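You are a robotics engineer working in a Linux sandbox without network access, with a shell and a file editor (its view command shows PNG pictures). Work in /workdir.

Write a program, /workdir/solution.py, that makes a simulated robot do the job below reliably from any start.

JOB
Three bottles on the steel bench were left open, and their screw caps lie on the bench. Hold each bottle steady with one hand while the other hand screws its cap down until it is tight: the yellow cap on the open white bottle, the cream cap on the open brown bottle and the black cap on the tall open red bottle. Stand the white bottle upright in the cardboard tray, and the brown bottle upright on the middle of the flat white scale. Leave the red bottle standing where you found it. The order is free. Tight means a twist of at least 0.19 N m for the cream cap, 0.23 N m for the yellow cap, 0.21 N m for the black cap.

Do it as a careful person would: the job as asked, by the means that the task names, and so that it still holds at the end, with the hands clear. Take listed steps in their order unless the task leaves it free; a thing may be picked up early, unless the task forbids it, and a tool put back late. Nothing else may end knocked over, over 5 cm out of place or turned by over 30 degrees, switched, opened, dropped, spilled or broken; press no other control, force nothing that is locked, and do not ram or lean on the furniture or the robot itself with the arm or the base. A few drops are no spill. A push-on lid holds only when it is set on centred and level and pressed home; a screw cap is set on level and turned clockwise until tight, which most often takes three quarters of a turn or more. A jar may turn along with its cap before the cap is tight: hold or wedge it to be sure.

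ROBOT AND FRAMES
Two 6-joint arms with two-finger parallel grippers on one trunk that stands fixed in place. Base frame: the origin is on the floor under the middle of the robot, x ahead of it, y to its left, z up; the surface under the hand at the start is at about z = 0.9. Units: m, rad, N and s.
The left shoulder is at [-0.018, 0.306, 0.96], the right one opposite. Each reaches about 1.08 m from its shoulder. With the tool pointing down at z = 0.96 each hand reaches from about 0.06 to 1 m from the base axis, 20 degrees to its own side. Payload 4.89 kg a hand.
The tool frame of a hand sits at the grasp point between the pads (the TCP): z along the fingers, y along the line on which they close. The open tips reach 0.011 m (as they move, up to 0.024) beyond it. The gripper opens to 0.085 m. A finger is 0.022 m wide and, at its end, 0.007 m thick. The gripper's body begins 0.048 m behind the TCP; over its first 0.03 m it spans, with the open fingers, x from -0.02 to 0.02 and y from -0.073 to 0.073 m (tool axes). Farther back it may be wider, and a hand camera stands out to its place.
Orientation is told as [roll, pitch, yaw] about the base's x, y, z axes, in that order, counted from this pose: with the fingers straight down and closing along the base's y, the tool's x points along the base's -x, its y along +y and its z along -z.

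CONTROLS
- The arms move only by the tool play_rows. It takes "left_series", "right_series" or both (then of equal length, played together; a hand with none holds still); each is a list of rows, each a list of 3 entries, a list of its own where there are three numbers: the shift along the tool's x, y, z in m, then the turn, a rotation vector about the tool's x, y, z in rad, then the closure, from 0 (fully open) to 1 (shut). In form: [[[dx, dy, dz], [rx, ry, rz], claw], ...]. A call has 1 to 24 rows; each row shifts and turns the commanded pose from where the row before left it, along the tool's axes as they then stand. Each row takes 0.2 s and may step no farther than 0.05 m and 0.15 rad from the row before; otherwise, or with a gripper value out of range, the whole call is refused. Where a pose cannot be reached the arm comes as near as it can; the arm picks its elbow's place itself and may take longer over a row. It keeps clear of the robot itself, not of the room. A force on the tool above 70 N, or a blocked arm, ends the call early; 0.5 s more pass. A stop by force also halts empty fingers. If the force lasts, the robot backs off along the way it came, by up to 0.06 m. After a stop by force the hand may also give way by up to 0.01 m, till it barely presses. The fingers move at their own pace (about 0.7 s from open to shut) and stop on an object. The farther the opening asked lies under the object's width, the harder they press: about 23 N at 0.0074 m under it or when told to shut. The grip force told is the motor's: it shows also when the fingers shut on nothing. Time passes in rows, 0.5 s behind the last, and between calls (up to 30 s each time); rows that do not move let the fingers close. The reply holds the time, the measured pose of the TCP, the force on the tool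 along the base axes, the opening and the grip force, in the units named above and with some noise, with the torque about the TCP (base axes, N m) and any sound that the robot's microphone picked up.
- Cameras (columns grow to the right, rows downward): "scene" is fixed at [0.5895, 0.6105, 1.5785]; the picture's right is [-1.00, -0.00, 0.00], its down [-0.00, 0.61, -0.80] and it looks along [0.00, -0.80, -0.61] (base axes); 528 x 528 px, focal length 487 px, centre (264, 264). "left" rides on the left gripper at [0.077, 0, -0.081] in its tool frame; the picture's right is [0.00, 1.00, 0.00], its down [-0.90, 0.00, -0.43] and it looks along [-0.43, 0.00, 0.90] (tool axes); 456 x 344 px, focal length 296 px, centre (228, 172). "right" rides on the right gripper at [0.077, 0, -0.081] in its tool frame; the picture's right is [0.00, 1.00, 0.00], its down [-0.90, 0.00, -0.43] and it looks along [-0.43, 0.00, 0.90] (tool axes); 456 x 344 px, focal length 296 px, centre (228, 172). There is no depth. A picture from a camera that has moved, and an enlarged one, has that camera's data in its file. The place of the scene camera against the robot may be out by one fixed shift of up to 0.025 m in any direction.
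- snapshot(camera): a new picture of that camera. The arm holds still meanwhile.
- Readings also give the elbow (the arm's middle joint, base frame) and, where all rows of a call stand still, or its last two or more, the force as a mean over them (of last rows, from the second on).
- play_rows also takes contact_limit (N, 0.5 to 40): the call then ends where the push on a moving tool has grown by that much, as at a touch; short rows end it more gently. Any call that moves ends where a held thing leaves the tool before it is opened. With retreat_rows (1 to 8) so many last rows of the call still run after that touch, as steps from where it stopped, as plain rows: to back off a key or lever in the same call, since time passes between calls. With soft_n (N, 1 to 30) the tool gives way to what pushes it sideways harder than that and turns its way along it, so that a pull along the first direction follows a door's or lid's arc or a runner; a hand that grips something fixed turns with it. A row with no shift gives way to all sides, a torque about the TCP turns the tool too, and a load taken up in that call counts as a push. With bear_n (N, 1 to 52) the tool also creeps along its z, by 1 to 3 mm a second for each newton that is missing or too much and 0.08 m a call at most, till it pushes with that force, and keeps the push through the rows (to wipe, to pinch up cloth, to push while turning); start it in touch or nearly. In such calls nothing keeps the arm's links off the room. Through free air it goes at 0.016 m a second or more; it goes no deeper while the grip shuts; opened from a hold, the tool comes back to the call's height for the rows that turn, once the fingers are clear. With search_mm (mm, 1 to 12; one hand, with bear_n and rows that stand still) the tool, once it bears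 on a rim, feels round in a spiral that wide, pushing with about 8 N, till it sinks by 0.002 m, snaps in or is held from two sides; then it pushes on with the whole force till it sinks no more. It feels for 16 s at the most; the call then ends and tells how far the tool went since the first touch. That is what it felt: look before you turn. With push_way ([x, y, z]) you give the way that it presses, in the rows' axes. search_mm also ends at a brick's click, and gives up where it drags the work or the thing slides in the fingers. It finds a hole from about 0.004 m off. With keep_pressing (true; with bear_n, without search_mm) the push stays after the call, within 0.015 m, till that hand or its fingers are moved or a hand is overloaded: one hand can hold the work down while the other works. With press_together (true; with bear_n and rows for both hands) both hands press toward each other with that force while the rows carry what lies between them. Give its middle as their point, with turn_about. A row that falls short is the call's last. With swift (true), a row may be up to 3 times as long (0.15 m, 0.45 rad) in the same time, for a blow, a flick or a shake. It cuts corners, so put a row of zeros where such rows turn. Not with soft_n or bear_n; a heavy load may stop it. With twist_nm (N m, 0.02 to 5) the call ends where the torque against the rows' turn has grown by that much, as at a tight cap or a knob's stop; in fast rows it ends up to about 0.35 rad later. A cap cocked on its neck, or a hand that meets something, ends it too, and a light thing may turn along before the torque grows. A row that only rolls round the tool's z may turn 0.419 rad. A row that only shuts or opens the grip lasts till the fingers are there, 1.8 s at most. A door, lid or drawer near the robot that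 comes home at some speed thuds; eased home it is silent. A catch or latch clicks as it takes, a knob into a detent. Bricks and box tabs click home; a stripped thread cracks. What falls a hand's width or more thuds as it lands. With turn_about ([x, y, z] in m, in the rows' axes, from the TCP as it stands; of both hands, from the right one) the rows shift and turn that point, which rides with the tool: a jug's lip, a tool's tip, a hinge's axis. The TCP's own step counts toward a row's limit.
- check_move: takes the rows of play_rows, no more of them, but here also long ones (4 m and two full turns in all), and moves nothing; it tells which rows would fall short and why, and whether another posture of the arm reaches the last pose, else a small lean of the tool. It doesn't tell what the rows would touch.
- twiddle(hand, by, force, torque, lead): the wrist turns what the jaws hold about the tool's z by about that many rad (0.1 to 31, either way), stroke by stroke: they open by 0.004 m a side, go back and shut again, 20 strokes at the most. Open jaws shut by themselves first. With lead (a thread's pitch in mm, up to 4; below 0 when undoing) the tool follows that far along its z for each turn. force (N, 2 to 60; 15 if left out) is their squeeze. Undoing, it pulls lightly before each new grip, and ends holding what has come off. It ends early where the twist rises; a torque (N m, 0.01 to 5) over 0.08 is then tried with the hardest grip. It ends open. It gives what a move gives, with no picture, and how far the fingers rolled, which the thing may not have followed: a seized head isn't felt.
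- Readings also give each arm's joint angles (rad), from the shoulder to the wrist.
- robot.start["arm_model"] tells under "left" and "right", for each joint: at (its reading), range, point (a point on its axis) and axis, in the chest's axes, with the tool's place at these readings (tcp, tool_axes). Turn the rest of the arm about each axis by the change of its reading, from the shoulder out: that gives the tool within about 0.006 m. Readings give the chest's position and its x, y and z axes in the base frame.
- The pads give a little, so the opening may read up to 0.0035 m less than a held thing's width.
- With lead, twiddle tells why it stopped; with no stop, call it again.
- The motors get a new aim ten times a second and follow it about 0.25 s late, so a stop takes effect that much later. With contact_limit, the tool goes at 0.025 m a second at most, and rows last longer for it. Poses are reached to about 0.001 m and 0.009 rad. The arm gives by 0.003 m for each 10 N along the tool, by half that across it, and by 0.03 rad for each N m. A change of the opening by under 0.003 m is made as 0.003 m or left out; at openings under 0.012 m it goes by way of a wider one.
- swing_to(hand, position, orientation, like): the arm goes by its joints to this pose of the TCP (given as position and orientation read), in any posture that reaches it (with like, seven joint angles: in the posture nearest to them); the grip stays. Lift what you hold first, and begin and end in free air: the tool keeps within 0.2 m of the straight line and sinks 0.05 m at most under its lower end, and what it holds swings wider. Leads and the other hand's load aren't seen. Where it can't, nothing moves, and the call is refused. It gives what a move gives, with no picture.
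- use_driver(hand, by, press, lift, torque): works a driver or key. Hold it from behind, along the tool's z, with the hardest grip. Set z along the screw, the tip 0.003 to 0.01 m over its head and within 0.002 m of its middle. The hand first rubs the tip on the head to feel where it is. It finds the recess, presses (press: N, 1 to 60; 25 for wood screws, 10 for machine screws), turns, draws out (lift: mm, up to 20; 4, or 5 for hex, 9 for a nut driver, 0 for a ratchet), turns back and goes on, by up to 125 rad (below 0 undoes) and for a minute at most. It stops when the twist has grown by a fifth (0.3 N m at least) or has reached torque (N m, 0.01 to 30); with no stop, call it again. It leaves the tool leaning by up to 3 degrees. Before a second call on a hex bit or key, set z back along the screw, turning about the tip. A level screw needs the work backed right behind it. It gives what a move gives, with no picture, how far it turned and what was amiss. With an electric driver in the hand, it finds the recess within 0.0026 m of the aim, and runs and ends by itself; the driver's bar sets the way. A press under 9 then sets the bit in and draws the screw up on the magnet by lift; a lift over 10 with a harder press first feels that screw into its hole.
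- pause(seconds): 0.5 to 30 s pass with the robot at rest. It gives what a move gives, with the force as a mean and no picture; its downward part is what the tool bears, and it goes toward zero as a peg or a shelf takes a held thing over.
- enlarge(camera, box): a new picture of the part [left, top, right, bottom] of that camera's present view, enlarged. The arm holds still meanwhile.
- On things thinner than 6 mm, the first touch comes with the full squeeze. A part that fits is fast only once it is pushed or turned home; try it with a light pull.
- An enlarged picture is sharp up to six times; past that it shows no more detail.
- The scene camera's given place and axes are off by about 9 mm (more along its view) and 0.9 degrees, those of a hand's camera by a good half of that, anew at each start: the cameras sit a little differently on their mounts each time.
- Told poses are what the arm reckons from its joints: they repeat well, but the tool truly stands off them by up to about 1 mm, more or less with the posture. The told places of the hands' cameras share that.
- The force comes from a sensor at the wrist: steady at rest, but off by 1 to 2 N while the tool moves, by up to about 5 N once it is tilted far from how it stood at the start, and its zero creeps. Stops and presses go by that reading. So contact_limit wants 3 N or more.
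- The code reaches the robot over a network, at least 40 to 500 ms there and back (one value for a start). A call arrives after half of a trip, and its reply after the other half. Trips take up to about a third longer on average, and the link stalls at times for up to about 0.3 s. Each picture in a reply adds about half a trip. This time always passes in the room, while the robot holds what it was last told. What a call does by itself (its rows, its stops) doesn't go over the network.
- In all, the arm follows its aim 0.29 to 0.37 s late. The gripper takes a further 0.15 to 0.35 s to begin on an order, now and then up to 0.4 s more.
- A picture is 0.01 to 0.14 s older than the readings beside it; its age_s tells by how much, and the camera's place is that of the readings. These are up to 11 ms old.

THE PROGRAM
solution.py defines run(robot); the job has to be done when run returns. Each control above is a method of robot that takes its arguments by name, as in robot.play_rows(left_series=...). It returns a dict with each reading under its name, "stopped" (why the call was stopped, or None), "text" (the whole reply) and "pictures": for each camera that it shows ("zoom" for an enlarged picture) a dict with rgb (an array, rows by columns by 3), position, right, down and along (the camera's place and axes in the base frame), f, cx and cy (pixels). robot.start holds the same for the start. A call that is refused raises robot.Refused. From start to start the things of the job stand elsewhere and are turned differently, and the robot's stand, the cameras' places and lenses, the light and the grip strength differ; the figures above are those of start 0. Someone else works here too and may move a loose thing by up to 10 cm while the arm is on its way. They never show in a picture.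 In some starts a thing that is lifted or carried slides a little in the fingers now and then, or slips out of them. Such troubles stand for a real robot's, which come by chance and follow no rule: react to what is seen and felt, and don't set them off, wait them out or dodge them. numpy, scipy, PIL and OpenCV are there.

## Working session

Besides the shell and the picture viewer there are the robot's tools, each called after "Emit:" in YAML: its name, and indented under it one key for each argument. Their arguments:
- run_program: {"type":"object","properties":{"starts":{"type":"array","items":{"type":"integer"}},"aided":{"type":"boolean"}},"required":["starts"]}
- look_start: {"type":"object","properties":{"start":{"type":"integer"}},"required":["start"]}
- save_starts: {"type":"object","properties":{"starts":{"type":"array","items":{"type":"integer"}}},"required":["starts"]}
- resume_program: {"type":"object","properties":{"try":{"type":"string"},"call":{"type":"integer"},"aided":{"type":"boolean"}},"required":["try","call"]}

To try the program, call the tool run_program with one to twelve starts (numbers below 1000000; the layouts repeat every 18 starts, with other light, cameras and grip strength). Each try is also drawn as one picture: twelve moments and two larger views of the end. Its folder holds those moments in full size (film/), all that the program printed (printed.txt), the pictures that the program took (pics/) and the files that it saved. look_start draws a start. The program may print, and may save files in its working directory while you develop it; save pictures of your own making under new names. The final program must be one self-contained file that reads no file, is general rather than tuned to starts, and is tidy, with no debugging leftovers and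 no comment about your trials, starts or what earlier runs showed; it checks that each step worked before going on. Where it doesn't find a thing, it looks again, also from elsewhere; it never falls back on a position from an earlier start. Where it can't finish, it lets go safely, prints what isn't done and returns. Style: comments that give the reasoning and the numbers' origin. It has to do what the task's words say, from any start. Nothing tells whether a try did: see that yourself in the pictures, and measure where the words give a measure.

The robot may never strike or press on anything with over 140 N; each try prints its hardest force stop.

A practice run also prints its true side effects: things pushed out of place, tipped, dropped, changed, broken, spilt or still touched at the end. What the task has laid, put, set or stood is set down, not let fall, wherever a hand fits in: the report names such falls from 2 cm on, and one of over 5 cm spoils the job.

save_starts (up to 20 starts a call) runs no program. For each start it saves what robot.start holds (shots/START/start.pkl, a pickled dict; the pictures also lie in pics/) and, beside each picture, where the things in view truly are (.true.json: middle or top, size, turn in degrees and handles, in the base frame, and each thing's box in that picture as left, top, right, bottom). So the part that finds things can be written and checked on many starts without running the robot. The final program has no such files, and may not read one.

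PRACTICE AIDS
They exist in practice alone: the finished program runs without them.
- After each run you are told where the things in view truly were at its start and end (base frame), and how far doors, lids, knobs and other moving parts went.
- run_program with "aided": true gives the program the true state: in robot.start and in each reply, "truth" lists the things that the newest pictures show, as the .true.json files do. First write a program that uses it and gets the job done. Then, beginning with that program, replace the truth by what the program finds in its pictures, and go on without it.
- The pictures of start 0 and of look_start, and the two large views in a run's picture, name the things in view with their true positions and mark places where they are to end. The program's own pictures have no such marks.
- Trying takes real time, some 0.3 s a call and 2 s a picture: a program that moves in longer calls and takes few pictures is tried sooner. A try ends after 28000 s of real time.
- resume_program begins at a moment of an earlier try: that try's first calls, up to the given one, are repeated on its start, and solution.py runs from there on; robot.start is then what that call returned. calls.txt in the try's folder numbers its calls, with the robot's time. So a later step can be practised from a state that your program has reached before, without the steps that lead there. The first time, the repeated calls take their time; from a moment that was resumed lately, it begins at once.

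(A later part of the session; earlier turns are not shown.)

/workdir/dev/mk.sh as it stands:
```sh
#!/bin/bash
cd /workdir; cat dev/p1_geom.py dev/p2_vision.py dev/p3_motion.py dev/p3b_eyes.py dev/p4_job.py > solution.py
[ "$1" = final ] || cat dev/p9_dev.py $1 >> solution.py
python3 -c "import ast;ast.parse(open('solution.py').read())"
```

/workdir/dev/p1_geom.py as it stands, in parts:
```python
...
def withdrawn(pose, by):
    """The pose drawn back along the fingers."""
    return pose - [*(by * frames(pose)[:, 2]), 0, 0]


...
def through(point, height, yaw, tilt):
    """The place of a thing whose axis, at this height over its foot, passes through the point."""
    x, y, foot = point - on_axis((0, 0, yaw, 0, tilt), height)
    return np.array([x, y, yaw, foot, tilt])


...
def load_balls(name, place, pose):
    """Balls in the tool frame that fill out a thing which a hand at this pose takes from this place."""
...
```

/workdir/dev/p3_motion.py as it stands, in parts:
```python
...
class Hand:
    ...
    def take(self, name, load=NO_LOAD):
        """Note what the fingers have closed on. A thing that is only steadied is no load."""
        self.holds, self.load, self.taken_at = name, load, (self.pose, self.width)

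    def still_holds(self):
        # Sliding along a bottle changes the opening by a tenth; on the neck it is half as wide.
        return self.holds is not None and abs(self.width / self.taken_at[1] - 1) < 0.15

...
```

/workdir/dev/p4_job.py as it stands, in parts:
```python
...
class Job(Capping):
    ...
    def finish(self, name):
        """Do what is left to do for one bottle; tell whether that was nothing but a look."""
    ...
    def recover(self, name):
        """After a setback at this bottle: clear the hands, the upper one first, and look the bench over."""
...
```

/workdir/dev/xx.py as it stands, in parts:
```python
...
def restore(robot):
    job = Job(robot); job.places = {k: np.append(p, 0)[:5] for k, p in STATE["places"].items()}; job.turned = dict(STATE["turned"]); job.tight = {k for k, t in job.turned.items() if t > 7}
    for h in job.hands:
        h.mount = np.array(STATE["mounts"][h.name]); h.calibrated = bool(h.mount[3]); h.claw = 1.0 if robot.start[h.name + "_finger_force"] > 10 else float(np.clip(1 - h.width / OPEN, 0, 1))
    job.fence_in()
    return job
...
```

Emit:
run_program:
  starts: [187,185]

```text
start 187: the program ran to its end; ended at 447 s after 210 calls; force stops 0; side effects: none; picture: runs/029_start187/film.png
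truly, at the start (base frame, m): fabric whitener bottle middle [0.695, 0.066, 0.998], turned 98.0 degrees; pine disinfectant bottle middle [0.692, -0.064, 0.992], turned -64.0 degrees; red floor cleaner bottle middle [0.644, -0.329, 1.033], turned -2.0 degrees; display tray top [0.902, 0.117, 0.904], turned 59.0 degrees; kitchen scale pan top [0.878, -0.176, 0.918], turned -90.0 degrees; yellow cap middle [0.5, 0.14, 0.911], turned -90.0 degrees; cream cap middle [0.5, -0.08, 0.909], turned -90.0 degrees
truly, at the end (base frame, m): fabric whitener bottle middle [0.899, 0.116, 1.002], turned 95.0 degrees; pine disinfectant bottle middle [0.876, -0.176, 1.01], turned -66.0 degrees; red floor cleaner bottle middle [0.644, -0.329, 1.033], turned -2.0 degrees; display tray top [0.902, 0.117, 0.904], turned 59.0 degrees; kitchen scale pan top [0.878, -0.176, 0.918], turned -90.0 degrees; black cap middle [0.644, -0.329, 1.156], turned -25.0 degrees
truly, parts that move: kitchen scale tare button slides from 0 (shut) to 2 (open) mm: -0 at the start, -0 to -0 on the way, -0 at the end; price checker switch turns from 8 (shut) to -8 (open) degrees: -8 at the start, -8 to -8 on the way, -8 at the end; printer power switch turns from 8 (shut) to -8 (open) degrees: 8 at the start, 8 to 8 on the way, 8 at the end

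start 185: the program ran to its end; ended at 432 s after 227 calls; force stops 0; side effects: none; picture: runs/029_start185/film.png
truly, at the start (base frame, m): fabric whitener bottle middle [0.643, 0.059, 0.998], turned 115.0 degrees; pine disinfectant bottle middle [0.569, -0.08, 0.992], turned -90.0 degrees; red floor cleaner bottle middle [0.569, -0.28, 1.033], turned 0.0 degrees; display tray top [0.86, 0.103, 0.904], turned 147.0 degrees; kitchen scale pan top [0.807, -0.21, 0.918], turned -90.0 degrees; black cap middle [0.48, -0.28, 0.914], turned -90.0 degrees; yellow cap middle [0.5, 0.14, 0.911], turned -90.0 degrees; cream cap middle [0.5, -0.08, 0.909], turned -90.0 degrees
truly, at the end (base frame, m): fabric whitener bottle middle [0.859, 0.098, 1.002], turned 152.0 degrees; pine disinfectant bottle middle [0.802, -0.208, 1.01], turned -89.0 degrees; red floor cleaner bottle middle [0.569, -0.279, 1.033], turned 0.0 degrees; kitchen scale pan top [0.807, -0.21, 0.918], turned -90.0 degrees; black cap middle [0.569, -0.279, 1.156], turned -89.0 degrees
truly, parts that move: kitchen scale tare button slides from 0 (shut) to 2 (open) mm: -0 at the start, -0 to -0 on the way, -0 at the end
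```

```bash
cd /workdir && cat runs/029_start187/printed.txt runs/029_start185/printed.txt; grep -n -E "SETBACK|ODD|screw|seat" runs/029_start187/log.txt | head -40
```

```text
16:  75.2 seat #37 left white 2.477
21:  92.5 screw #43 left white 2.477 -3.123
25: 124.4   -> screw 7.664 0.35 0.008
52: 230.4 seat #108 right brown 3.128
57: 247.1 screw #114 right brown 3.128 -2.472
61: 280.1   -> screw 7.714 0.29 0.01
85: 369.4 seat #173 right red 2.726
88: 381.9 screw #177 right red 2.726 -2.874
92: 413.7   -> screw 7.67 0.32 -0.003
```

View /workdir/runs/029_start187/film.png

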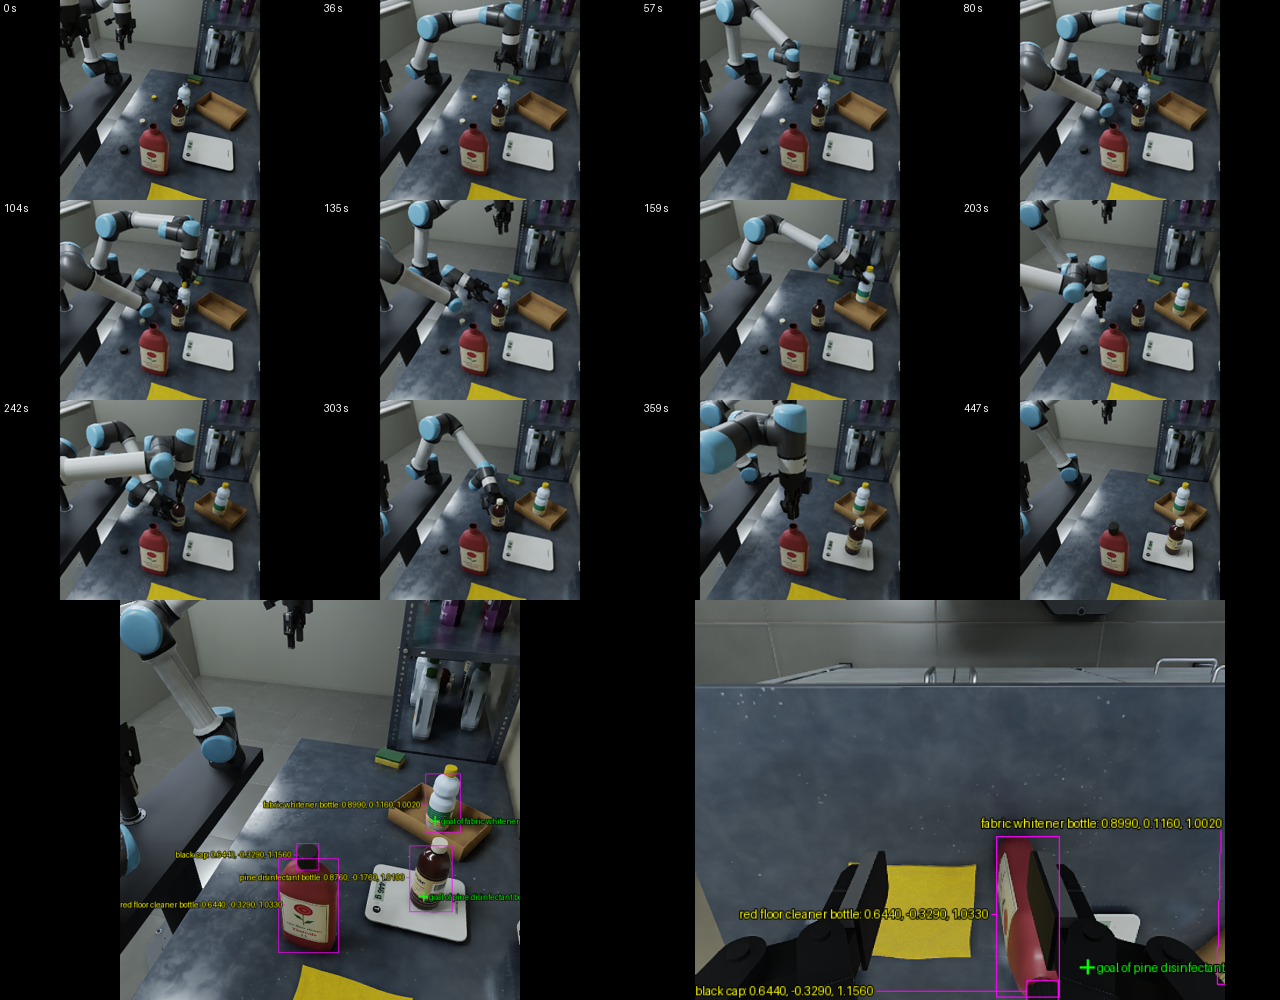

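```bash
cd /workdir && cat dev/state.py; echo ----; cat dev/x5.py; echo ----; cat dev/x4.py; ls runs/028_start187 runs/028_start187/pics | head -80; sed -n 40,60p runs/029_start187/log.txt
```

```text
"""print a literal that restores the Job's knowledge as it was at a view of an earlier try: state.py RUN VIEW"""
import sys; sys.path.insert(0,'/workdir/dev')
from data import *
L=views('/workdir/runs/'+sys.argv[1]); n=int(sys.argv[2]); v=L[n-1]
r=lambda a: np.round(a,5).tolist()
mounts={w['cam']:r(w['mount']) for w in L[:n]}
for w in L[n:]:
    if w['cam'] not in mounts or not np.any(mounts[w['cam']]): mounts[w['cam']]=r(w['mount'])
print("STATE =",dict(places={k:r(p) for k,p in v['places'].items()},turned={k:float(t) for k,t in v['turned'].items()},mounts=mounts))
print('''def restore(robot):
    job = Job(robot); job.places = {k: np.append(p, 0)[:5] for k, p in STATE["places"].items()}; job.turned = dict(STATE["turned"]); job.tight = {k for k, t in job.turned.items() if t > 7}
    for h in job.hands:
        h.mount = np.array(STATE["mounts"][h.name]); h.calibrated = bool(h.mount[3]); h.claw = 1.0 if robot.start[h.name + "_finger_force"] > 10 else float(np.clip(1 - h.width / OPEN, 0, 1))
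    job.fence_in()
    return job
def raw(n): return {k: v for k, v in RAW.get(n, {}).items() if k in ("centre", "tilt", "yaw", "foot_top_z")}
''')
----
DONE = []
_screw = Job.screw
def screw(self, capper, name, first, last):
    _screw(self, capper, name, first, last)
    if not DONE:
        DONE.append(1); self.tight.discard(name); self.unscrew(capper, name, capper.pose[:2], first, last)
        print("unscrewed", capper.holds, capper.pose, capper.width); raise Setback("test")
Job.screw = screw
def run(robot):
    job = restore(robot); job.upset.add("black"); job.origins["black"] = np.array([0.431, -0.179, 0, 0, 0])
    for _ in range(5):
        try:
            if job.finish("red"): break
        except Setback as s:
            print("setback", s, raw("black")); job.recover("red")
    print(job.tight, raw("black"), raw("red"))
----
def loop(job, name, rounds=3):
    for _ in range(rounds):
        try:
            if job.finish(name): return True
        except Setback as s:
            print("setback", s); job.recover(name)
def run(robot):
    job = restore(robot); hand = job.hands[0]
    job.origins["brown"] = job.places["brown"]
    job.places["brown"] = job.stand("brown")
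    job.let_go(hand); job.upset.add("brown")
    print(loop(job, "brown", 3), job.places["brown"], raw("brown"))
    job.watch("black"); job.upturned.add("black"); job.upset.add("black")
    try:
        job.stand_up("black")
    except Setback as s:
        print("setback", s)
    job.watch("black"); print(job.places["black"], raw("black"))
runs/028_start187:
calls.txt
film
film.png
pics
printed.txt
solution.py

runs/028_start187/pics:
000_left.json
000_left.png
000_right.json
000_right.png
000_scene.json
000_scene.png
003_left.json
003_left.png
007_right.json
007_right.png
014_left.json
014_left.png
018_left.json
018_left.png
023_left.json
023_left.png
027_left.json
027_left.png
040_left.json
040_left.png
044_left.json
044_left.png
050_left.json
050_left.png
083_left.json
083_left.png
090_left.json
090_left.png
097_left.json
097_left.png
105_left.json
105_left.png
111_right.json
111_right.png
115_right.json
115_right.png
120_right.json
120_right.png
129_right.json
129_right.png
133_right.json
133_right.png
137_right.json
137_right.png
157_left.json
157_left.png
160_right.json
160_right.png
164_left.json
164_left.png
167_right.json
167_right.png
171_left.json
171_left.png
176_right.json
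176_right.png
180_left.json
180_left.png
183_right.json
183_right.png
187_left.json
187_left.png
190_right.json
190_right.png
197_right.json
197_right.png
208_right.json
208_right.png
211_right.json
211_right.png
215_right.json
 176.0 finish #81 brown
 176.0 cap_bottle #81 brown
 180.3 calibrate #83 right brown
 184.9   look v16 brown [0.692, -0.064, -0.0, 0.0, 0.0] shift 11.4 match 0.488 seen 1.0 err  cpu 2.6
 194.2   look v17 brown [0.692, -0.062, -0.0, 0.0, 0.0] shift 2.0 match 0.503 seen 1.0 err  cpu 0.5
 194.2   -> calibrate [0.256, -0.273, -14.575, -5.887, -1.825, 0.0]
 194.2 pick_cap #89 right cream
 203.2   look v18 cream [0.501, -0.08, -0.0, 0.0, 0.0] shift 2.1 match 0.715 seen 1.0 err  cpu 0.2
 210.0   play 97 right {'contact_limit': 8}  [501.0, -79.1, 927.5, 0.061, 0.003] w 0.05 F [0.0, -0.7, 0.0] M 0.01 
 213.6 hold #99 right brown
 219.0   look v19 brown [0.691, -0.063, -0.0, 0.0, 0.0] shift 0.8 match 0.444 seen 1.0 err  cpu 0.3
 225.3   look v20 brown [0.691, -0.063, -0.0, 0.0, 0.0] shift 0.1 match 0.438 seen 1.0 err  cpu 0.3
 230.4 seat #108 right brown 3.128
 235.5   look v21 brown [0.692, -0.063, -0.0, 0.0, 0.0] shift 0.9 match 0.33 seen 0.992 err  cpu 1.0
 241.6   play 112 right {'contact_limit': 4}  12 (right hand): the force on the tool changed by as much as was asked; the [692.3, -63.5, 1112.5, 3.128, 0.005] w 0.03 F [-0.4, 0.3, 0.0] M 0.01 
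 243.3   play 113 right {'bear_n': 8}  [692.1, -63.4, 1112.4, 3.128, 0.003] w 0.03 F [-0.4, 0.3, 7.9] M 0.0 
 247.1   play 114 right {'bear_n': 8, 'search_mm': 6}  4 (right hand): it sank and bears again, or is held from two sides; the com [691.4, -64.5, 1102.1, 3.127, 0.002] w 0.03 F [0.0, 0.0, 0.3] M 0.0 
 247.1 screw #114 right brown 3.128 -2.472
 257.9   play 118 right {'bear_n': 5, 'twist_nm': 0.1}  [692.1, -65.2, 1099.3, -1.667, -0.0] w 0.03 F [0.3, -1.8, 4.6] M 0.03 
 259.0   play 119 right {'bear_n': 5, 'twist_nm': 0.1}  [692.1, -65.2, 1099.1, -1.871, 0.0] w 0.03 F [-1.1, -2.3, 5.0] M 0.03 
 275.6   play 124 right {'bear_n': 5, 'twist_nm': 0.1}  15 (right hand): the torque grew by the amount asked; the commanded pose is [692.4, -64.3, 1095.4, 0.597, 0.007] w 0.03 F [0.0, 0.0, 0.2] M -0.17 
```

```bash
cd /workdir && python3 dev/state.py 029_start187 21 > dev/x6.py && cat >> dev/x6.py <<'EOF'
def run(robot):
    job = restore(robot); left, right = job.hands
    job.tight = {"white"}
    job.origins["cream"] = job.places["cream"]; job.unsettled.add("cream")
    left.take("brown")
    right.claw = 1.0
    right.take("cream", load_balls("cream", through(withdrawn(right.pose, -0.0185)[:3], 0.009, 0.0, 0.0), right.pose))
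    right.taken_at = (right.pose, 0.03)
    print(right.pose, right.width, left.width, right.still_holds())
    job.recover("brown")
    for _ in range(3):
        try:
            if job.finish("brown"): break
        except Setback as s:
            print("setback", s); job.recover("brown")
    print(job.tight, job.turned, job.places["brown"])
EOF
head -c 900 dev/x6.py; dev/mk.sh dev/x6.py; grep -h -A12 "screw #.* brown" runs/02[4-7]*/log.txt | grep -- "-> screw" | awk '{print $NF}' | sort | uniq -c
```

```text
STATE = {'places': {'white': [0.89227, 0.11774, -0.0, 0.004, 0.0], 'brown': [0.6912, -0.06332, -0.0, 0.0, 0.0], 'red': [0.64524, -0.32794, -0.01309, 0.0, 0.0], 'tray': [0.89763, 0.11711, 1.02538, 0.0, 0.0], 'scale': [0.88004, -0.17548, -0.00436, 0.0, 0.0], 'yellow': [0.49989, 0.14028, -0.0, 0.0, 0.0], 'cream': [0.50059, -0.07968, -0.0, 0.0, 0.0], 'black': [0.4819, -0.27981, -0.0, 0.0, 0.0]}, 'turned': {'white': 7.663558951390818}, 'mounts': {'left': [-0.00344, 0.00319, 0.00304, -0.02241, -0.01511, 0.0], 'right': [0.00026, -0.00027, -0.01457, -0.00589, -0.00183, 0.0]}}
def restore(robot):
    job = Job(robot); job.places = {k: np.append(p, 0)[:5] for k, p in STATE["places"].items()}; job.turned = dict(STATE["turned"]); job.tight = {k for k, t in job.turned.items() if t > 7}
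    for h in job.hands:
        h.mount = np.array(STATE["mounts"][h.name]); h.calibrated = bool(h.mount[3]); h.claw      1 0.001
      1 0.004
      1 0.006
      2 0.007
      9 0.009
     23 0.01
      7 0.011
      2 0.012
      1 0.014
      1 0.016
```

Emit:
resume_program:
  try: "028_start187"
  call: 114

```text
start 187: the program ran to its end; ended at 521 s after 118 calls; force stops 0; side effects: none; picture: runs/030_start187/film.png
truly, at the start (base frame, m): fabric whitener bottle middle [0.695, 0.066, 0.998], turned 98.0 degrees; pine disinfectant bottle middle [0.692, -0.064, 0.992], turned -64.0 degrees; red floor cleaner bottle middle [0.644, -0.329, 1.033], turned -2.0 degrees; display tray top [0.902, 0.117, 0.904], turned 59.0 degrees; kitchen scale pan top [0.878, -0.176, 0.918], turned -90.0 degrees; yellow cap middle [0.5, 0.14, 0.911], turned -90.0 degrees; cream cap middle [0.5, -0.08, 0.909], turned -90.0 degrees
truly, at the end (base frame, m): fabric whitener bottle middle [0.899, 0.118, 1.002], turned 103.0 degrees; pine disinfectant bottle middle [0.876, -0.174, 1.01], turned -64.0 degrees; red floor cleaner bottle middle [0.644, -0.329, 1.033], turned -2.0 degrees; kitchen scale pan top [0.878, -0.176, 0.918], turned -90.0 degrees; cream cap middle [0.876, -0.174, 1.097], turned 3.0 degrees; kitchen scale middle [0.86, -0.176, 0.909], turned -90.0 degrees; kitchen scale tare button middle [0.774, -0.231, 0.919], slid to -0.0 (shut 0.0, open 0.002); yellow cap middle [0.899, 0.118, 1.094], turned -34.0 degrees; cardboard display tray middle [0.902, 0.117, 0.927], turned 59.0 degrees; black cap middle [0.48, -0.28, 0.914], turned -90.0 degrees; microfibre cloth middle [0.76, -0.507, 0.903], its own corners [[0.649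, -0.392, 0.903], [0.644, -0.61, 0.904], [0.864, -0.617, 0.903], [0.869, -0.399, 0.904]], 100% lying open
truly, parts that move: kitchen scale tare button slides from 0 (shut) to 2 (open) mm: -0 at the start, -0 to -0 on the way, -0 at the end; top bench drawer slides from 0 (shut) to 400 (open) mm: 0 at the start, 0 to 0 on the way, 0 at the end; middle bench drawer slides from 0 (shut) to 400 (open) mm: 0 at the start, 0 to 0 on the way, 0 at the end
[ 6.915000e-01 -6.150000e-02  1.118700e+00  3.128996e+00 -2.000008e-03] 0.0 0.0676 False
{'brown', 'white'} {'white': 7.663558951390818, 'brown': np.float64(7.649640164201898)} [ 8.76256575e-01 -1.73595740e-01 -5.55111512e-18  1.80000000e-02
  0.00000000e+00]
```

```bash
cd /workdir && cut -c1-230 runs/030_start187/log.txt
```

```text
   0.0 recover #0 brown
 263.7 survey #10
 362.6   -> survey v10 {'white': ([0.891, 0.12, -0.0, 0.004, 0.0], ''), 'brown': ([0.69, -0.064, -0.0, 0.0, 0.0], ''), 'red': ([0.643, -0.327, -0.013, 0.0, 0.0], ''), 'tray': ([0.896, 0.12, 1.025, 0.0, 0.0], ''), 'scale': ([0.877,
 362.6 finish #42 brown
 362.6 watch #42 cream
 374.2   look v11 cream [0.692, -0.062, -0.0, 0.0, 0.0] shift 0.0 match 0.0 seen 0.0 err  cpu 1.3
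 379.3   look v12 cream [0.692, -0.062, -0.0, 0.0, 0.0] shift 0.0 match 0.0 seen 0.0 err  cpu 2.0
 384.3   look v13 cream [0.692, -0.062, -0.0, 0.0, 0.0] shift 0.0 match 0.0 seen 0.0 err  cpu 1.5
 389.6   look v14 cream [0.692, -0.062, -0.0, 0.0, 0.0] shift 0.0 match 0.0 seen 0.0 err  cpu 1.4
 400.1   look v15 cream [0.692, -0.062, -0.0, 0.0, 0.0] shift 0.0 match 0.0 seen 0.0 err  cpu 1.8
 406.6   look v16 cream [0.692, -0.062, -0.0, 0.0, 0.0] shift 0.0 match 0.0 seen 0.0 err  cpu 1.8
 406.6 SETBACK in watch the cream cap cannot be made out
 406.6 cap_bottle #62 brown
 413.2 calibrate #64 right brown
 413.2   -> calibrate [0.26, -0.27, -14.57, -5.89, -1.83, 0.0]
 413.2 hold #64 right brown
 417.4   look v17 brown [0.695, -0.064, -0.0, 0.0, 0.0] shift 5.4 match 0.384 seen 1.0 err  cpu 0.4
 423.8   look v18 brown [0.695, -0.064, -0.0, 0.0, 0.0] shift 0.2 match 0.365 seen 1.0 err  cpu 0.4
 428.9 seat #73 right brown 3.126
 434.1   look v19 brown [0.689, -0.063, -0.0, 0.0, 0.0] shift 6.4 match 0.37 seen 0.946 err  cpu 0.9
 440.6   play 77 right {'contact_limit': 8}  [689.0, -63.6, 1098.3, 3.126, 0.002] w 0.044 F [-0.5, -0.9, -0.5] M 0.02 
 440.6 screw #77 right brown 3.126 -2.474
 451.7   play 81 right {'bear_n': 5, 'twist_nm': 0.1}  [689.0, -65.8, 1095.7, -1.677, 0.002] w 0.03 F [0.7, -5.8, 5.5] M 0.03 
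 452.8   play 82 right {'bear_n': 5, 'twist_nm': 0.1}  [688.6, -65.5, 1095.6, -1.876, 0.0] w 0.03 F [0.0, -5.4, 4.7] M 0.03 
 470.7   play 87 right {'bear_n': 5, 'twist_nm': 0.1}  14 (right hand): the torque grew by the amount asked; the commanded pose is [690.3, -61.5, 1092.7, 0.661, 0.016] w 0.03 F [0.0, -0.5, 0.2] M -0.14 
 475.1   -> screw 7.65 0.26 0.008
 481.3 watch #95 scale
 484.6   look v20 scale [0.877, -0.175, 0.004, 0.0, 0.0] shift 0.0 match 0.674 seen 1.0 err  cpu 0.4
 484.6 carry #98 brown
 484.6 approach #98 brown
 495.2   -> approach left [0.11, 0.004, 0.96, 0.067] [[0.688, -0.061, 1.012, -1.184, 0.96], [0.688, -0.061, 1.075, -1.184, 0.96], [0.876, -0.172, 1.075, -1.195, 0.96], [0.876, -0.172, 1.03, -1.195, 0.96]]
 495.2   look v21 brown [0.693, -0.064, -0.0, 0.0, 0.0] shift 4.7 match 0.419 seen 0.851 err  cpu 0.1
 500.0 haul #106 left
 505.4   tilt v22 0.0
 510.6   play 110 left {'contact_limit': 5}  15 (left hand): the force on the tool changed by as much as was asked; the  [875.7, -171.7, 1029.8, -1.185, 0.96] w 0.068 F [0.5, 1.4, -0.9] M -0.17 
 510.6   -> haul slid -0.208
 514.0 watch #112 scale brown
 517.7   look v23 brown [0.876, -0.173, -0.0, 0.018, 0.0] shift 1.8 match 0.527 seen 1.0 err  cpu 0.5
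 517.7   look v23 scale [0.877, -0.175, 0.004, 0.0, 0.0] shift 0.3 match 0.624 seen 0.913 err  cpu 0.6
 517.7 finish #115 brown
 517.7 watch #115 scale brown
 520.8   look v24 brown [0.876, -0.174, -0.0, 0.018, 0.0] shift 0.2 match 0.528 seen 1.0 err  cpu 0.4
 520.8   look v24 scale [0.877, -0.175, 0.004, 0.0, 0.0] shift 0.3 match 0.629 seen 0.913 err  cpu 0.6
```

View /workdir/runs/030_start187/film.png

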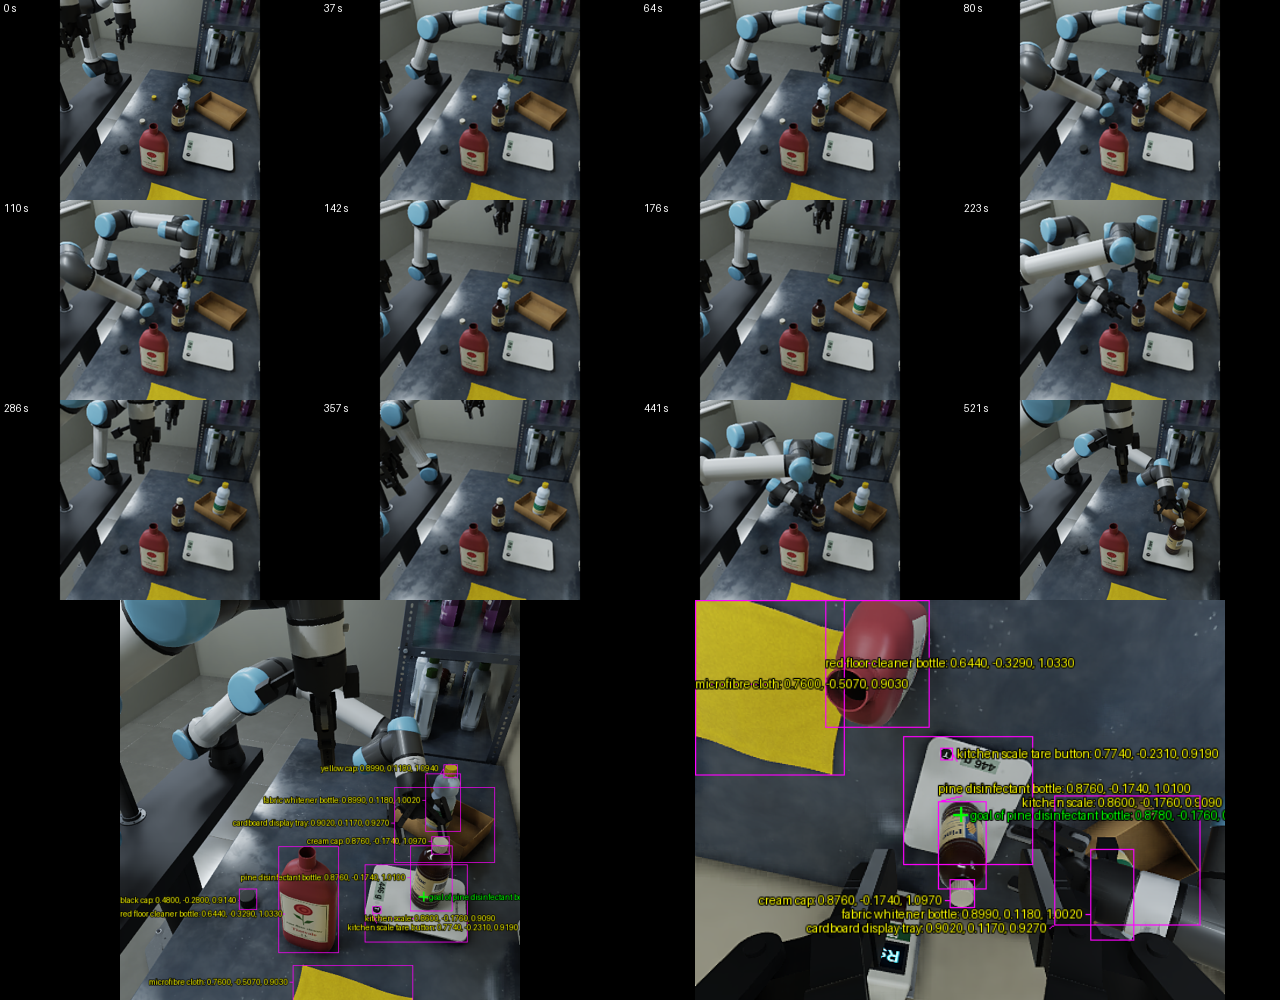

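```bash
cd /workdir && dev/mk.sh final && cp solution.py dev/old/final_v3.py && md5sum solution.py && tail -5 solution.py && python3 -m pyflakes solution.py 2>&1 | head; grep -n -i -E "open\(|pickle|truth|debug|start [0-9]|trial" solution.py
```

```text
4a7b7f67088120c099d3c69e06d68134  solution.py
            print(f"Not done: {TITLES[name]} {lack}, since {setback}.")


def run(robot):
    Job(robot).work()
python3.13: No module named pyflakes
```

Emit:
run_program:
  starts: [192,193,194,195,196,197,198,199,200,201,202,203]

```text
start 192: the program ran to its end; ended at 399 s after 207 calls; force stops 0; side effects: none; picture: runs/031_start192/film.png
truly, at the start (base frame, m): fabric whitener bottle middle [0.697, 0.158, 0.998], turned -54.0 degrees; pine disinfectant bottle middle [0.678, -0.15, 0.992], turned 50.0 degrees; red floor cleaner bottle middle [0.677, -0.358, 1.033], turned -71.0 degrees; display tray top [0.953, 0.033, 0.904], turned 163.0 degrees; kitchen scale pan top [0.985, -0.26, 0.918], turned -90.0 degrees; black cap middle [0.53, -0.33, 0.914], turned -90.0 degrees; yellow cap middle [0.55, 0.09, 0.911], turned -90.0 degrees; cream cap middle [0.55, -0.13, 0.909], turned -90.0 degrees
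truly, at the end (base frame, m): fabric whitener bottle middle [0.955, 0.035, 1.002], turned -59.0 degrees; pine disinfectant bottle middle [0.986, -0.26, 1.01], turned 50.0 degrees; red floor cleaner bottle middle [0.677, -0.358, 1.033], turned -71.0 degrees; display tray top [0.953, 0.033, 0.904], turned 163.0 degrees; black cap middle [0.677, -0.358, 1.156], turned -23.0 degrees
truly, parts that move: kitchen scale tare button slides from 0 (shut) to 2 (open) mm: -0 at the start, -0 to -0 on the way, -0 at the end; price checker switch turns from 8 (shut) to -8 (open) degrees: -8 at the start, -8 to -8 on the way, -8 at the end

start 193: the program ran to its end; ended at 1027 s after 455 calls; force stops 0; side effects: pine tipped; pine was dropped, not set down; picture: runs/031_start193/film.png
truly, at the start (base frame, m): fabric whitener bottle middle [0.727, 0.099, 0.998], turned 64.0 degrees; pine disinfectant bottle middle [0.674, -0.03, 0.992], turned -90.0 degrees; red floor cleaner bottle middle [0.674, -0.23, 1.033], turned 0.0 degrees; display tray top [0.943, 0.198, 0.904], turned 42.0 degrees; kitchen scale pan top [0.912, -0.16, 0.918], turned -90.0 degrees; black cap middle [0.58, -0.23, 0.914], turned -90.0 degrees; yellow cap middle [0.6, 0.19, 0.911], turned -90.0 degrees
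truly, at the end (base frame, m): fabric whitener bottle middle [0.945, 0.198, 1.002], turned 84.0 degrees; pine disinfectant bottle middle [0.736, -0.162, 0.934], turned 27.0 degrees; red floor cleaner bottle middle [0.674, -0.232, 1.033], turned -3.0 degrees; display tray top [0.943, 0.198, 0.904], turned 42.0 degrees; kitchen scale pan top [0.912, -0.16, 0.918], turned -90.0 degrees; black cap middle [0.674, -0.232, 1.156], turned -118.0 degrees
truly, parts that move: kitchen scale tare button slides from 0 (shut) to 2 (open) mm: -0 at the start, -0 to -0 on the way, -0 at the end; left cupboard door turns from 0 (shut) to 100 (open) degrees: 0 at the start, 0 to 0 on the way, 0 at the end
Looking again, since the white bottle has left the fingers.
Looking again, since the brown bottle has left the fingers.
Looking again, since the brown bottle has fallen over where it cannot be stood up.
Looking again, since the brown bottle cannot be made out.
Looking again, since the brown bottle is not where it was.
Looking again, since the brown bottle is not where it was.
Looking again, since the brown bottle is not where it was.
Not done: the brown bottle is not seen standing in its place, since the brown bottle is not where it was.

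start 194: the program ran to its end; ended at 435 s after 234 calls; force stops 0; side effects: none; picture: runs/031_start194/film.png
truly, at the start (base frame, m): fabric whitener bottle middle [0.739, 0.049, 0.998], turned -46.0 degrees; pine disinfectant bottle middle [0.735, -0.184, 0.992], turned -41.0 degrees; red floor cleaner bottle middle [0.692, -0.28, 1.033], turned 0.0 degrees; display tray top [0.972, 0.069, 0.904], turned 119.0 degrees; kitchen scale pan top [0.93, -0.21, 0.918], turned -90.0 degrees; black cap middle [0.58, -0.28, 0.914], turned -90.0 degrees; yellow cap middle [0.6, 0.14, 0.911], turned -90.0 degrees
truly, at the end (base frame, m): fabric whitener bottle middle [0.973, 0.064, 1.002], turned -31.0 degrees; pine disinfectant bottle middle [0.932, -0.214, 1.01], turned -4.0 degrees; red floor cleaner bottle middle [0.692, -0.281, 1.033], turned 0.0 degrees; display tray top [0.972, 0.069, 0.904], turned 119.0 degrees; kitchen scale pan top [0.93, -0.21, 0.918], turned -90.0 degrees; black cap middle [0.692, -0.281, 1.156], turned -8.0 degrees
truly, parts that move: kitchen scale tare button slides from 0 (shut) to 2 (open) mm: -0 at the start, -0 to -0 on the way, -0 at the end

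start 195: the program ran to its end; ended at 428 s after 218 calls; force stops 0; side effects: none; picture: runs/031_start195/film.png
truly, at the start (base frame, m): fabric whitener bottle middle [0.68, -0.012, 0.998], turned -76.0 degrees; pine disinfectant bottle middle [0.691, -0.127, 0.992], turned 142.0 degrees; red floor cleaner bottle middle [0.643, -0.33, 1.033], turned 0.0 degrees; display tray top [0.958, -0.023, 0.904], turned -53.0 degrees; kitchen scale pan top [0.881, -0.26, 0.918], turned -90.0 degrees; yellow cap middle [0.55, 0.09, 0.911], turned -90.0 degrees; cream cap middle [0.55, -0.13, 0.909], turned -90.0 degrees; black cap middle [0.53, -0.33, 0.914], turned -90.0 degrees
truly, at the end (base frame, m): fabric whitener bottle middle [0.957, -0.016, 1.002], turned -18.0 degrees; pine disinfectant bottle middle [0.881, -0.257, 1.01], turned 138.0 degrees; red floor cleaner bottle middle [0.643, -0.33, 1.033], turned 0.0 degrees; display tray top [0.958, -0.023, 0.904], turned -53.0 degrees; black cap middle [0.643, -0.33, 1.156], turned -26.0 degrees
truly, parts that move: kitchen scale tare button slides from 0 (shut) to 2 (open) mm: -0 at the start, -0 to -0 on the way, -0 at the end; price checker switch turns from 8 (shut) to -8 (open) degrees: -8 at the start, -8 to -8 on the way, -8 at the end

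start 196: the program ran to its end; ended at 409 s after 222 calls; force stops 0; side effects: none; picture: runs/031_start196/film.png
truly, at the start (base frame, m): fabric whitener bottle middle [0.579, 0.068, 0.998], turned 44.0 degrees; pine disinfectant bottle middle [0.591, -0.101, 0.992], turned 138.0 degrees; red floor cleaner bottle middle [0.542, -0.28, 1.033], turned 0.0 degrees; display tray top [0.795, 0.088, 0.904], turned -43.0 degrees; kitchen scale pan top [0.78, -0.21, 0.918], turned -90.0 degrees; black cap middle [0.43, -0.28, 0.914], turned -90.0 degrees; yellow cap middle [0.45, 0.14, 0.911], turned -90.0 degrees; cream cap middle [0.45, -0.08, 0.909], turned -90.0 degrees; kitchen scale tare button middle [0.676, -0.265, 0.919], slid to -0.0 (shut 0.0, open 0.002)
truly, at the end (base frame, m): fabric whitener bottle middle [0.795, 0.093, 1.002], turned 31.0 degrees; pine disinfectant bottle middle [0.781, -0.211, 1.01], turned 138.0 degrees; red floor cleaner bottle middle [0.542, -0.281, 1.033], turned 0.0 degrees; display tray top [0.795, 0.088, 0.904], turned -43.0 degrees; kitchen scale pan top [0.78, -0.21, 0.918], turned -90.0 degrees; black cap middle [0.542, -0.281, 1.156], turned -28.0 degrees
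truly, parts that move: kitchen scale tare button slides from 0 (shut) to 2 (open) mm: -0 at the start, -0 to -0 on the way, -0 at the end; price checker switch turns from 8 (shut) to -8 (open) degrees: -8 at the start, -8 to -8 on the way, -8 at the end

start 197: the program ran to its end; ended at 416 s after 221 calls; force stops 0; side effects: none; picture: runs/031_start197/film.png
truly, at the start (base frame, m): fabric whitener bottle middle [0.592, 0.187, 0.998], turned 30.0 degrees; pine disinfectant bottle middle [0.628, 0.058, 0.992], turned 105.0 degrees; red floor cleaner bottle middle [0.653, -0.167, 1.033], turned 150.0 degrees; display tray top [0.866, 0.199, 0.904], turned 166.0 degrees; kitchen scale pan top [0.857, -0.11, 0.918], turned -90.0 degrees; black cap middle [0.43, -0.18, 0.914], turned -90.0 degrees; yellow cap middle [0.45, 0.24, 0.911], turned -90.0 degrees; cream cap middle [0.45, 0.02, 0.909], turned -90.0 degrees
truly, at the end (base frame, m): fabric whitener bottle middle [0.869, 0.198, 1.002], turned 34.0 degrees; pine disinfectant bottle middle [0.853, -0.109, 1.01], turned 101.0 degrees; red floor cleaner bottle middle [0.653, -0.167, 1.033], turned 149.0 degrees; kitchen scale pan top [0.857, -0.11, 0.918], turned -90.0 degrees; black cap middle [0.653, -0.167, 1.156], turned 14.0 degrees
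truly, parts that move: kitchen scale tare button slides from 0 (shut) to 2 (open) mm: -0 at the start, -0 to -0 on the way, -0 at the end; price checker switch turns from 8 (shut) to -8 (open) degrees: -8 at the start, -8 to -8 on the way, -8 at the end

start 198: the program ran to its end; ended at 642 s after 282 calls; force stops 0; side effects: none; picture: runs/031_start198/film.png
truly, at the start (base frame, m): fabric whitener bottle middle [0.675, 0.013, 0.998], turned 55.0 degrees; pine disinfectant bottle middle [0.687, -0.186, 0.992], turned -127.0 degrees; red floor cleaner bottle middle [0.693, -0.373, 1.033], turned -14.0 degrees; display tray top [0.896, 0.031, 0.904], turned 139.0 degrees; kitchen scale pan top [0.895, -0.26, 0.918], turned -90.0 degrees; yellow cap middle [0.55, 0.09, 0.911], turned -90.0 degrees; cream cap middle [0.55, -0.13, 0.909], turned -90.0 degrees
truly, at the end (base frame, m): fabric whitener bottle middle [0.897, 0.031, 1.002], turned 92.0 degrees; pine disinfectant bottle middle [0.898, -0.262, 1.01], turned -134.0 degrees; red floor cleaner bottle middle [0.693, -0.373, 1.033], turned -15.0 degrees; kitchen scale pan top [0.895, -0.26, 0.918], turned -90.0 degrees; black cap middle [0.693, -0.373, 1.156], turned -21.0 degrees
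truly, parts that move: kitchen scale tare button slides from 0 (shut) to 2 (open) mm: -0 at the start, -0 to -0 on the way, -0 at the end; top bench drawer slides from 0 (shut) to 400 (open) mm: 0 at the start, 0 to 0 on the way, 0 at the end; printer power switch turns from 8 (shut) to -8 (open) degrees: 8 at the start, 8 to 8 on the way, 8 at the end; price checker switch turns from 8 (shut) to -8 (open) degrees: -8 at the start, -8 to -8 on the way, -8 at the end
Looking again, since the cream cap did not go over the neck.

start 199: the program ran to its end; ended at 400 s after 203 calls; force stops 0; side effects: none; picture: runs/031_start199/film.png
truly, at the start (base frame, m): fabric whitener bottle middle [0.679, 0.187, 0.998], turned 105.0 degrees; pine disinfectant bottle middle [0.722, -0.13, 0.992], turned -90.0 degrees; red floor cleaner bottle middle [0.694, -0.332, 1.033], turned 140.0 degrees; display tray top [0.88, 0.046, 0.904], turned -116.0 degrees; kitchen scale pan top [0.96, -0.26, 0.918], turned -90.0 degrees
truly, at the end (base frame, m): fabric whitener bottle middle [0.882, 0.044, 1.002], turned 97.0 degrees; pine disinfectant bottle middle [0.955, -0.265, 1.01], turned -92.0 degrees; red floor cleaner bottle middle [0.693, -0.334, 1.033], turned 140.0 degrees; display tray top [0.88, 0.046, 0.904], turned -116.0 degrees; kitchen scale pan top [0.96, -0.26, 0.918], turned -90.0 degrees; black cap middle [0.693, -0.334, 1.156], turned -19.0 degrees
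truly, parts that move: kitchen scale tare button slides from 0 (shut) to 2 (open) mm: -0 at the start, -0 to -0 on the way, -0 at the end; price checker switch turns from 8 (shut) to -8 (open) degrees: -8 at the start, -8 to -8 on the way, -8 at the end

start 200: the program ran to its end; ended at 448 s after 220 calls; force stops 0; side effects: none; picture: runs/031_start200/film.png
truly, at the start (base frame, m): fabric whitener bottle middle [0.629, 0.095, 0.998], turned -157.0 degrees; pine disinfectant bottle middle [0.677, -0.11, 0.992], turned 108.0 degrees; red floor cleaner bottle middle [0.596, -0.33, 1.033], turned 0.0 degrees; display tray top [0.889, 0.045, 0.904], turned 75.0 degrees; kitchen scale pan top [0.834, -0.26, 0.918], turned -90.0 degrees; black cap middle [0.48, -0.33, 0.914], turned -90.0 degrees; yellow cap middle [0.5, 0.09, 0.911], turned -90.0 degrees; cream cap middle [0.5, -0.13, 0.909], turned -90.0 degrees
truly, at the end (base frame, m): fabric whitener bottle middle [0.889, 0.047, 1.002], turned -148.0 degrees; pine disinfectant bottle middle [0.832, -0.261, 1.01], turned 105.0 degrees; red floor cleaner bottle middle [0.597, -0.33, 1.033], turned 0.0 degrees; display tray top [0.889, 0.045, 0.904], turned 75.0 degrees; kitchen scale pan top [0.834, -0.26, 0.918], turned -90.0 degrees; black cap middle [0.597, -0.33, 1.156], turned -26.0 degrees
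truly, parts that move: kitchen scale tare button slides from 0 (shut) to 2 (open) mm: -0 at the start, -0 to -0 on the way, -0 at the end; price checker switch turns from 8 (shut) to -8 (open) degrees: -8 at the start, -8 to -8 on the way, -8 at the end

start 201: the program ran to its end; ended at 475 s after 233 calls; force stops 0; side effects: none; picture: runs/031_start201/film.png
truly, at the start (base frame, m): fabric whitener bottle middle [0.703, 0.061, 0.998], turned 10.0 degrees; pine disinfectant bottle middle [0.666, -0.048, 0.992], turned 67.0 degrees; red floor cleaner bottle middle [0.627, -0.193, 1.033], turned 37.0 degrees; display tray top [0.917, 0.196, 0.904], turned 132.0 degrees; kitchen scale pan top [0.913, -0.16, 0.918], turned -90.0 degrees; black cap middle [0.48, -0.23, 0.914], turned -90.0 degrees; yellow cap middle [0.5, 0.19, 0.911], turned -90.0 degrees; cream cap middle [0.5, -0.03, 0.909], turned -90.0 degrees
truly, at the end (base frame, m): fabric whitener bottle middle [0.919, 0.196, 1.002], turned 105.0 degrees; pine disinfectant bottle middle [0.917, -0.166, 1.01], turned 67.0 degrees; red floor cleaner bottle middle [0.624, -0.196, 1.033], turned 38.0 degrees; display tray top [0.917, 0.196, 0.904], turned 132.0 degrees; kitchen scale pan top [0.913, -0.16, 0.918], turned -90.0 degrees; black cap middle [0.624, -0.196, 1.156], turned -16.0 degrees
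truly, parts that move: kitchen scale tare button slides from 0 (shut) to 2 (open) mm: -0 at the start, -0 to -0 on the way, -0 at the end

start 202: the program ran to its end; ended at 389 s after 211 calls; force stops 0; side effects: none; picture: runs/031_start202/film.png
truly, at the start (base frame, m): fabric whitener bottle middle [0.719, 0.145, 0.998], turned -110.0 degrees; pine disinfectant bottle middle [0.712, -0.037, 0.992], turned -77.0 degrees; red floor cleaner bottle middle [0.723, -0.257, 1.033], turned 15.0 degrees; display tray top [0.943, 0.11, 0.904], turned -154.0 degrees; kitchen scale pan top [0.928, -0.161, 0.918], turned -90.0 degrees; black cap middle [0.53, -0.28, 0.914], turned -90.0 degrees; cream cap middle [0.55, -0.08, 0.909], turned -90.0 degrees; yellow cap middle [0.55, 0.14, 0.911], turned -90.0 degrees
truly, at the end (base frame, m): fabric whitener bottle middle [0.945, 0.108, 1.002], turned -79.0 degrees; pine disinfectant bottle middle [0.928, -0.164, 1.01], turned -78.0 degrees; red floor cleaner bottle middle [0.723, -0.258, 1.033], turned 16.0 degrees; display tray top [0.943, 0.11, 0.904], turned -154.0 degrees; kitchen scale pan top [0.928, -0.161, 0.918], turned -90.0 degrees; black cap middle [0.723, -0.258, 1.156], turned -7.0 degrees
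truly, parts that move: kitchen scale tare button slides from 0 (shut) to 2 (open) mm: -0 at the start, -0 to -0 on the way, -0 at the end

start 203: the program ran to its end; ended at 569 s after 272 calls; force stops 0; side effects: none; picture: runs/031_start203/film.png
truly, at the start (base frame, m): fabric whitener bottle middle [0.643, 0.059, 0.998], turned 115.0 degrees; pine disinfectant bottle middle [0.569, -0.08, 0.992], turned -90.0 degrees; red floor cleaner bottle middle [0.569, -0.28, 1.033], turned 0.0 degrees; display tray top [0.86, 0.103, 0.904], turned 147.0 degrees; kitchen scale pan top [0.807, -0.21, 0.918], turned -90.0 degrees; yellow cap middle [0.5, 0.14, 0.911], turned -90.0 degrees; black cap middle [0.48, -0.28, 0.914], turned -90.0 degrees; cream cap middle [0.5, -0.08, 0.909], turned -90.0 degrees
truly, at the end (base frame, m): fabric whitener bottle middle [0.857, 0.102, 1.002], turned 152.0 degrees; pine disinfectant bottle middle [0.569, -0.08, 0.992], turned -90.0 degrees; red floor cleaner bottle middle [0.57, -0.28, 1.033], turned 0.0 degrees; display tray top [0.86, 0.103, 0.904], turned 147.0 degrees; kitchen scale pan top [0.807, -0.21, 0.918], turned -90.0 degrees; black cap middle [0.57, -0.28, 1.156], turned -20.0 degrees
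truly, parts that move: kitchen scale tare button slides from 0 (shut) to 2 (open) mm: -0 at the start, -0 to -0 on the way, -0 at the end; left cupboard door turns from 0 (shut) to 100 (open) degrees: 0 at the start, 0 to 0 on the way, 0 at the end
Looking again, since the cream cap is not where it was.
Looking again, since the cream cap is not where it was.
Looking again, since the cream cap is not where it was.
Looking again, since the cream cap is not where it was.
Looking again, since the cream cap is not where it was.
Looking again, since the cream cap is not where it was.
Not done: the brown bottle is not capped tight, since the cream cap is not where it was.
```

```bash
cd /workdir && nproc && uptime && ls runs/031_start203/pics | grep png | tr '\n' ' '; echo; ls runs/031_start193/pics | grep png | tr '\n' ' '; echo; ls runs/031_start198/pics | grep png | tr '\n' ' '; cat dev/montage.py dev/tile.py
```

```text
2
 02:05:35 up 18:08,  0 users,  load average: 0.23, 0.12, 0.06
000_left.png 000_right.png 000_scene.png 003_left.png 007_right.png 014_right.png 018_right.png 023_right.png 034_right.png 038_right.png 043_right.png 072_left.png 079_left.png 086_left.png 094_left.png 101_right.png 110_left.png 113_right.png 117_left.png 120_right.png 127_right.png 142_right.png 153_right.png 157_right.png 161_right.png 190_right.png 193_left.png 200_right.png 208_left.png 211_right.png 214_right.png 218_left.png 224_right.png 232_left.png 235_right.png 238_right.png 242_left.png 248_right.png 256_left.png 259_right.png 262_right.png 265_left.png 272_right.png 279_left.png 282_right.png 286_right.png 289_left.png 295_right.png 303_left.png 306_right.png 309_right.png 
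000_left.png 000_right.png 000_scene.png 003_left.png 007_right.png 014_left.png 018_left.png 023_left.png 035_left.png 040_left.png 045_left.png 072_left.png 080_left.png 096_left.png 099_right.png 105_right.png 109_right.png 114_right.png 129_right.png 138_right.png 142_right.png 146_right.png 171_right.png 177_right.png 191_left.png 195_right.png 199_left.png 202_right.png 206_left.png 211_right.png 216_right.png 232_right.png 243_right.png 246_right.png 251_right.png 289_right.png 292_left.png 298_left.png 304_left.png 311_left.png 314_right.png 324_left.png 327_right.png 330_left.png 333_right.png 337_left.png 342_right.png 345_left.png 348_right.png 352_left.png 355_right.png 358_right.png 361_left.png 364_right.png 367_left.png 370_right.png 373_left.png 377_right.png 380_left.png 389_left.png 392_right.png 395_right.png 399_left.png 402_right.png 408_left.png 415_left.png 418_right.png 422_right.png 425_left.png 428_right.png 434_left.png 441_left.png 444_right.png 448_right.png 451_left.png 454_right.png 460_left.png 467_left.png 470_right.png 474_left.png 477_right.png 480_left.png 485_right.png 488_left.png 491_right.png 495_left.png 498_right.png 501_right.png 
000_left.png 000_right.png 000_scene.png 003_left.png 007_right.png 011_left.png 015_right.png 019_left.png 025_right.png 032_left.png 036_left.png 041_left.png 052_left.png 056_left.png 062_left.png 089_left.png 097_left.png 103_left.png 111_left.png 117_right.png 121_right.png 125_right.png 134_right.png 138_right.png 142_right.png 162_left.png 165_right.png 169_left.png 172_right.png 175_left.png 181_right.png 191_right.png 200_right.png 203_right.png 208_right.png 234_right.png 237_left.png 244_right.png 254_right.png 258_right.png 262_right.png 290_right.png 296_right.png 302_right.png 308_right.png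 311_right.png 314_left.png 318_right.png 321_right.png import pickle, numpy as np, cv2, sys
for cam in ['scene','left','right']:
  for part in range(2 if cam!='scene' else 3):
    n = 9 if cam!='scene' else 6
    ims=[]
    for i in range(part*n,part*n+n):
        s=pickle.load(open(f'shots/{i}/start.pkl','rb'))
        im=np.ascontiguousarray(s['pictures'][cam]['rgb']).copy()
        cv2.putText(im,str(i),(5,25),0,0.9,(255,0,255),2)
        ims.append(im)
    rows=[np.hstack(ims[j:j+3]) for j in range(0,n,3)]
    cv2.imwrite(f'dev/m_{cam}{part}.png',np.vstack(rows)[:,:,::-1])
import sys,cv2,numpy as np
# tile.py out cols files...
out,cols=sys.argv[1],int(sys.argv[2]); fs=sys.argv[3:]
ims=[cv2.imread(f) for f in fs]
H=max(i.shape[0] for i in ims); W=max(i.shape[1] for i in ims)
rows=(len(ims)+cols-1)//cols
T=np.zeros((rows*H,cols*W,3),np.uint8)
for k,(i,f) in enumerate(zip(ims,fs)):
    i=i.copy(); cv2.putText(i,f.split('/')[-1][:-4],(3,14),0,0.45,(255,0,255),1)
    T[k//cols*H:k//cols*H+i.shape[0],k%cols*W:k%cols*W+i.shape[1]]=i
cv2.imwrite(out,T)
```

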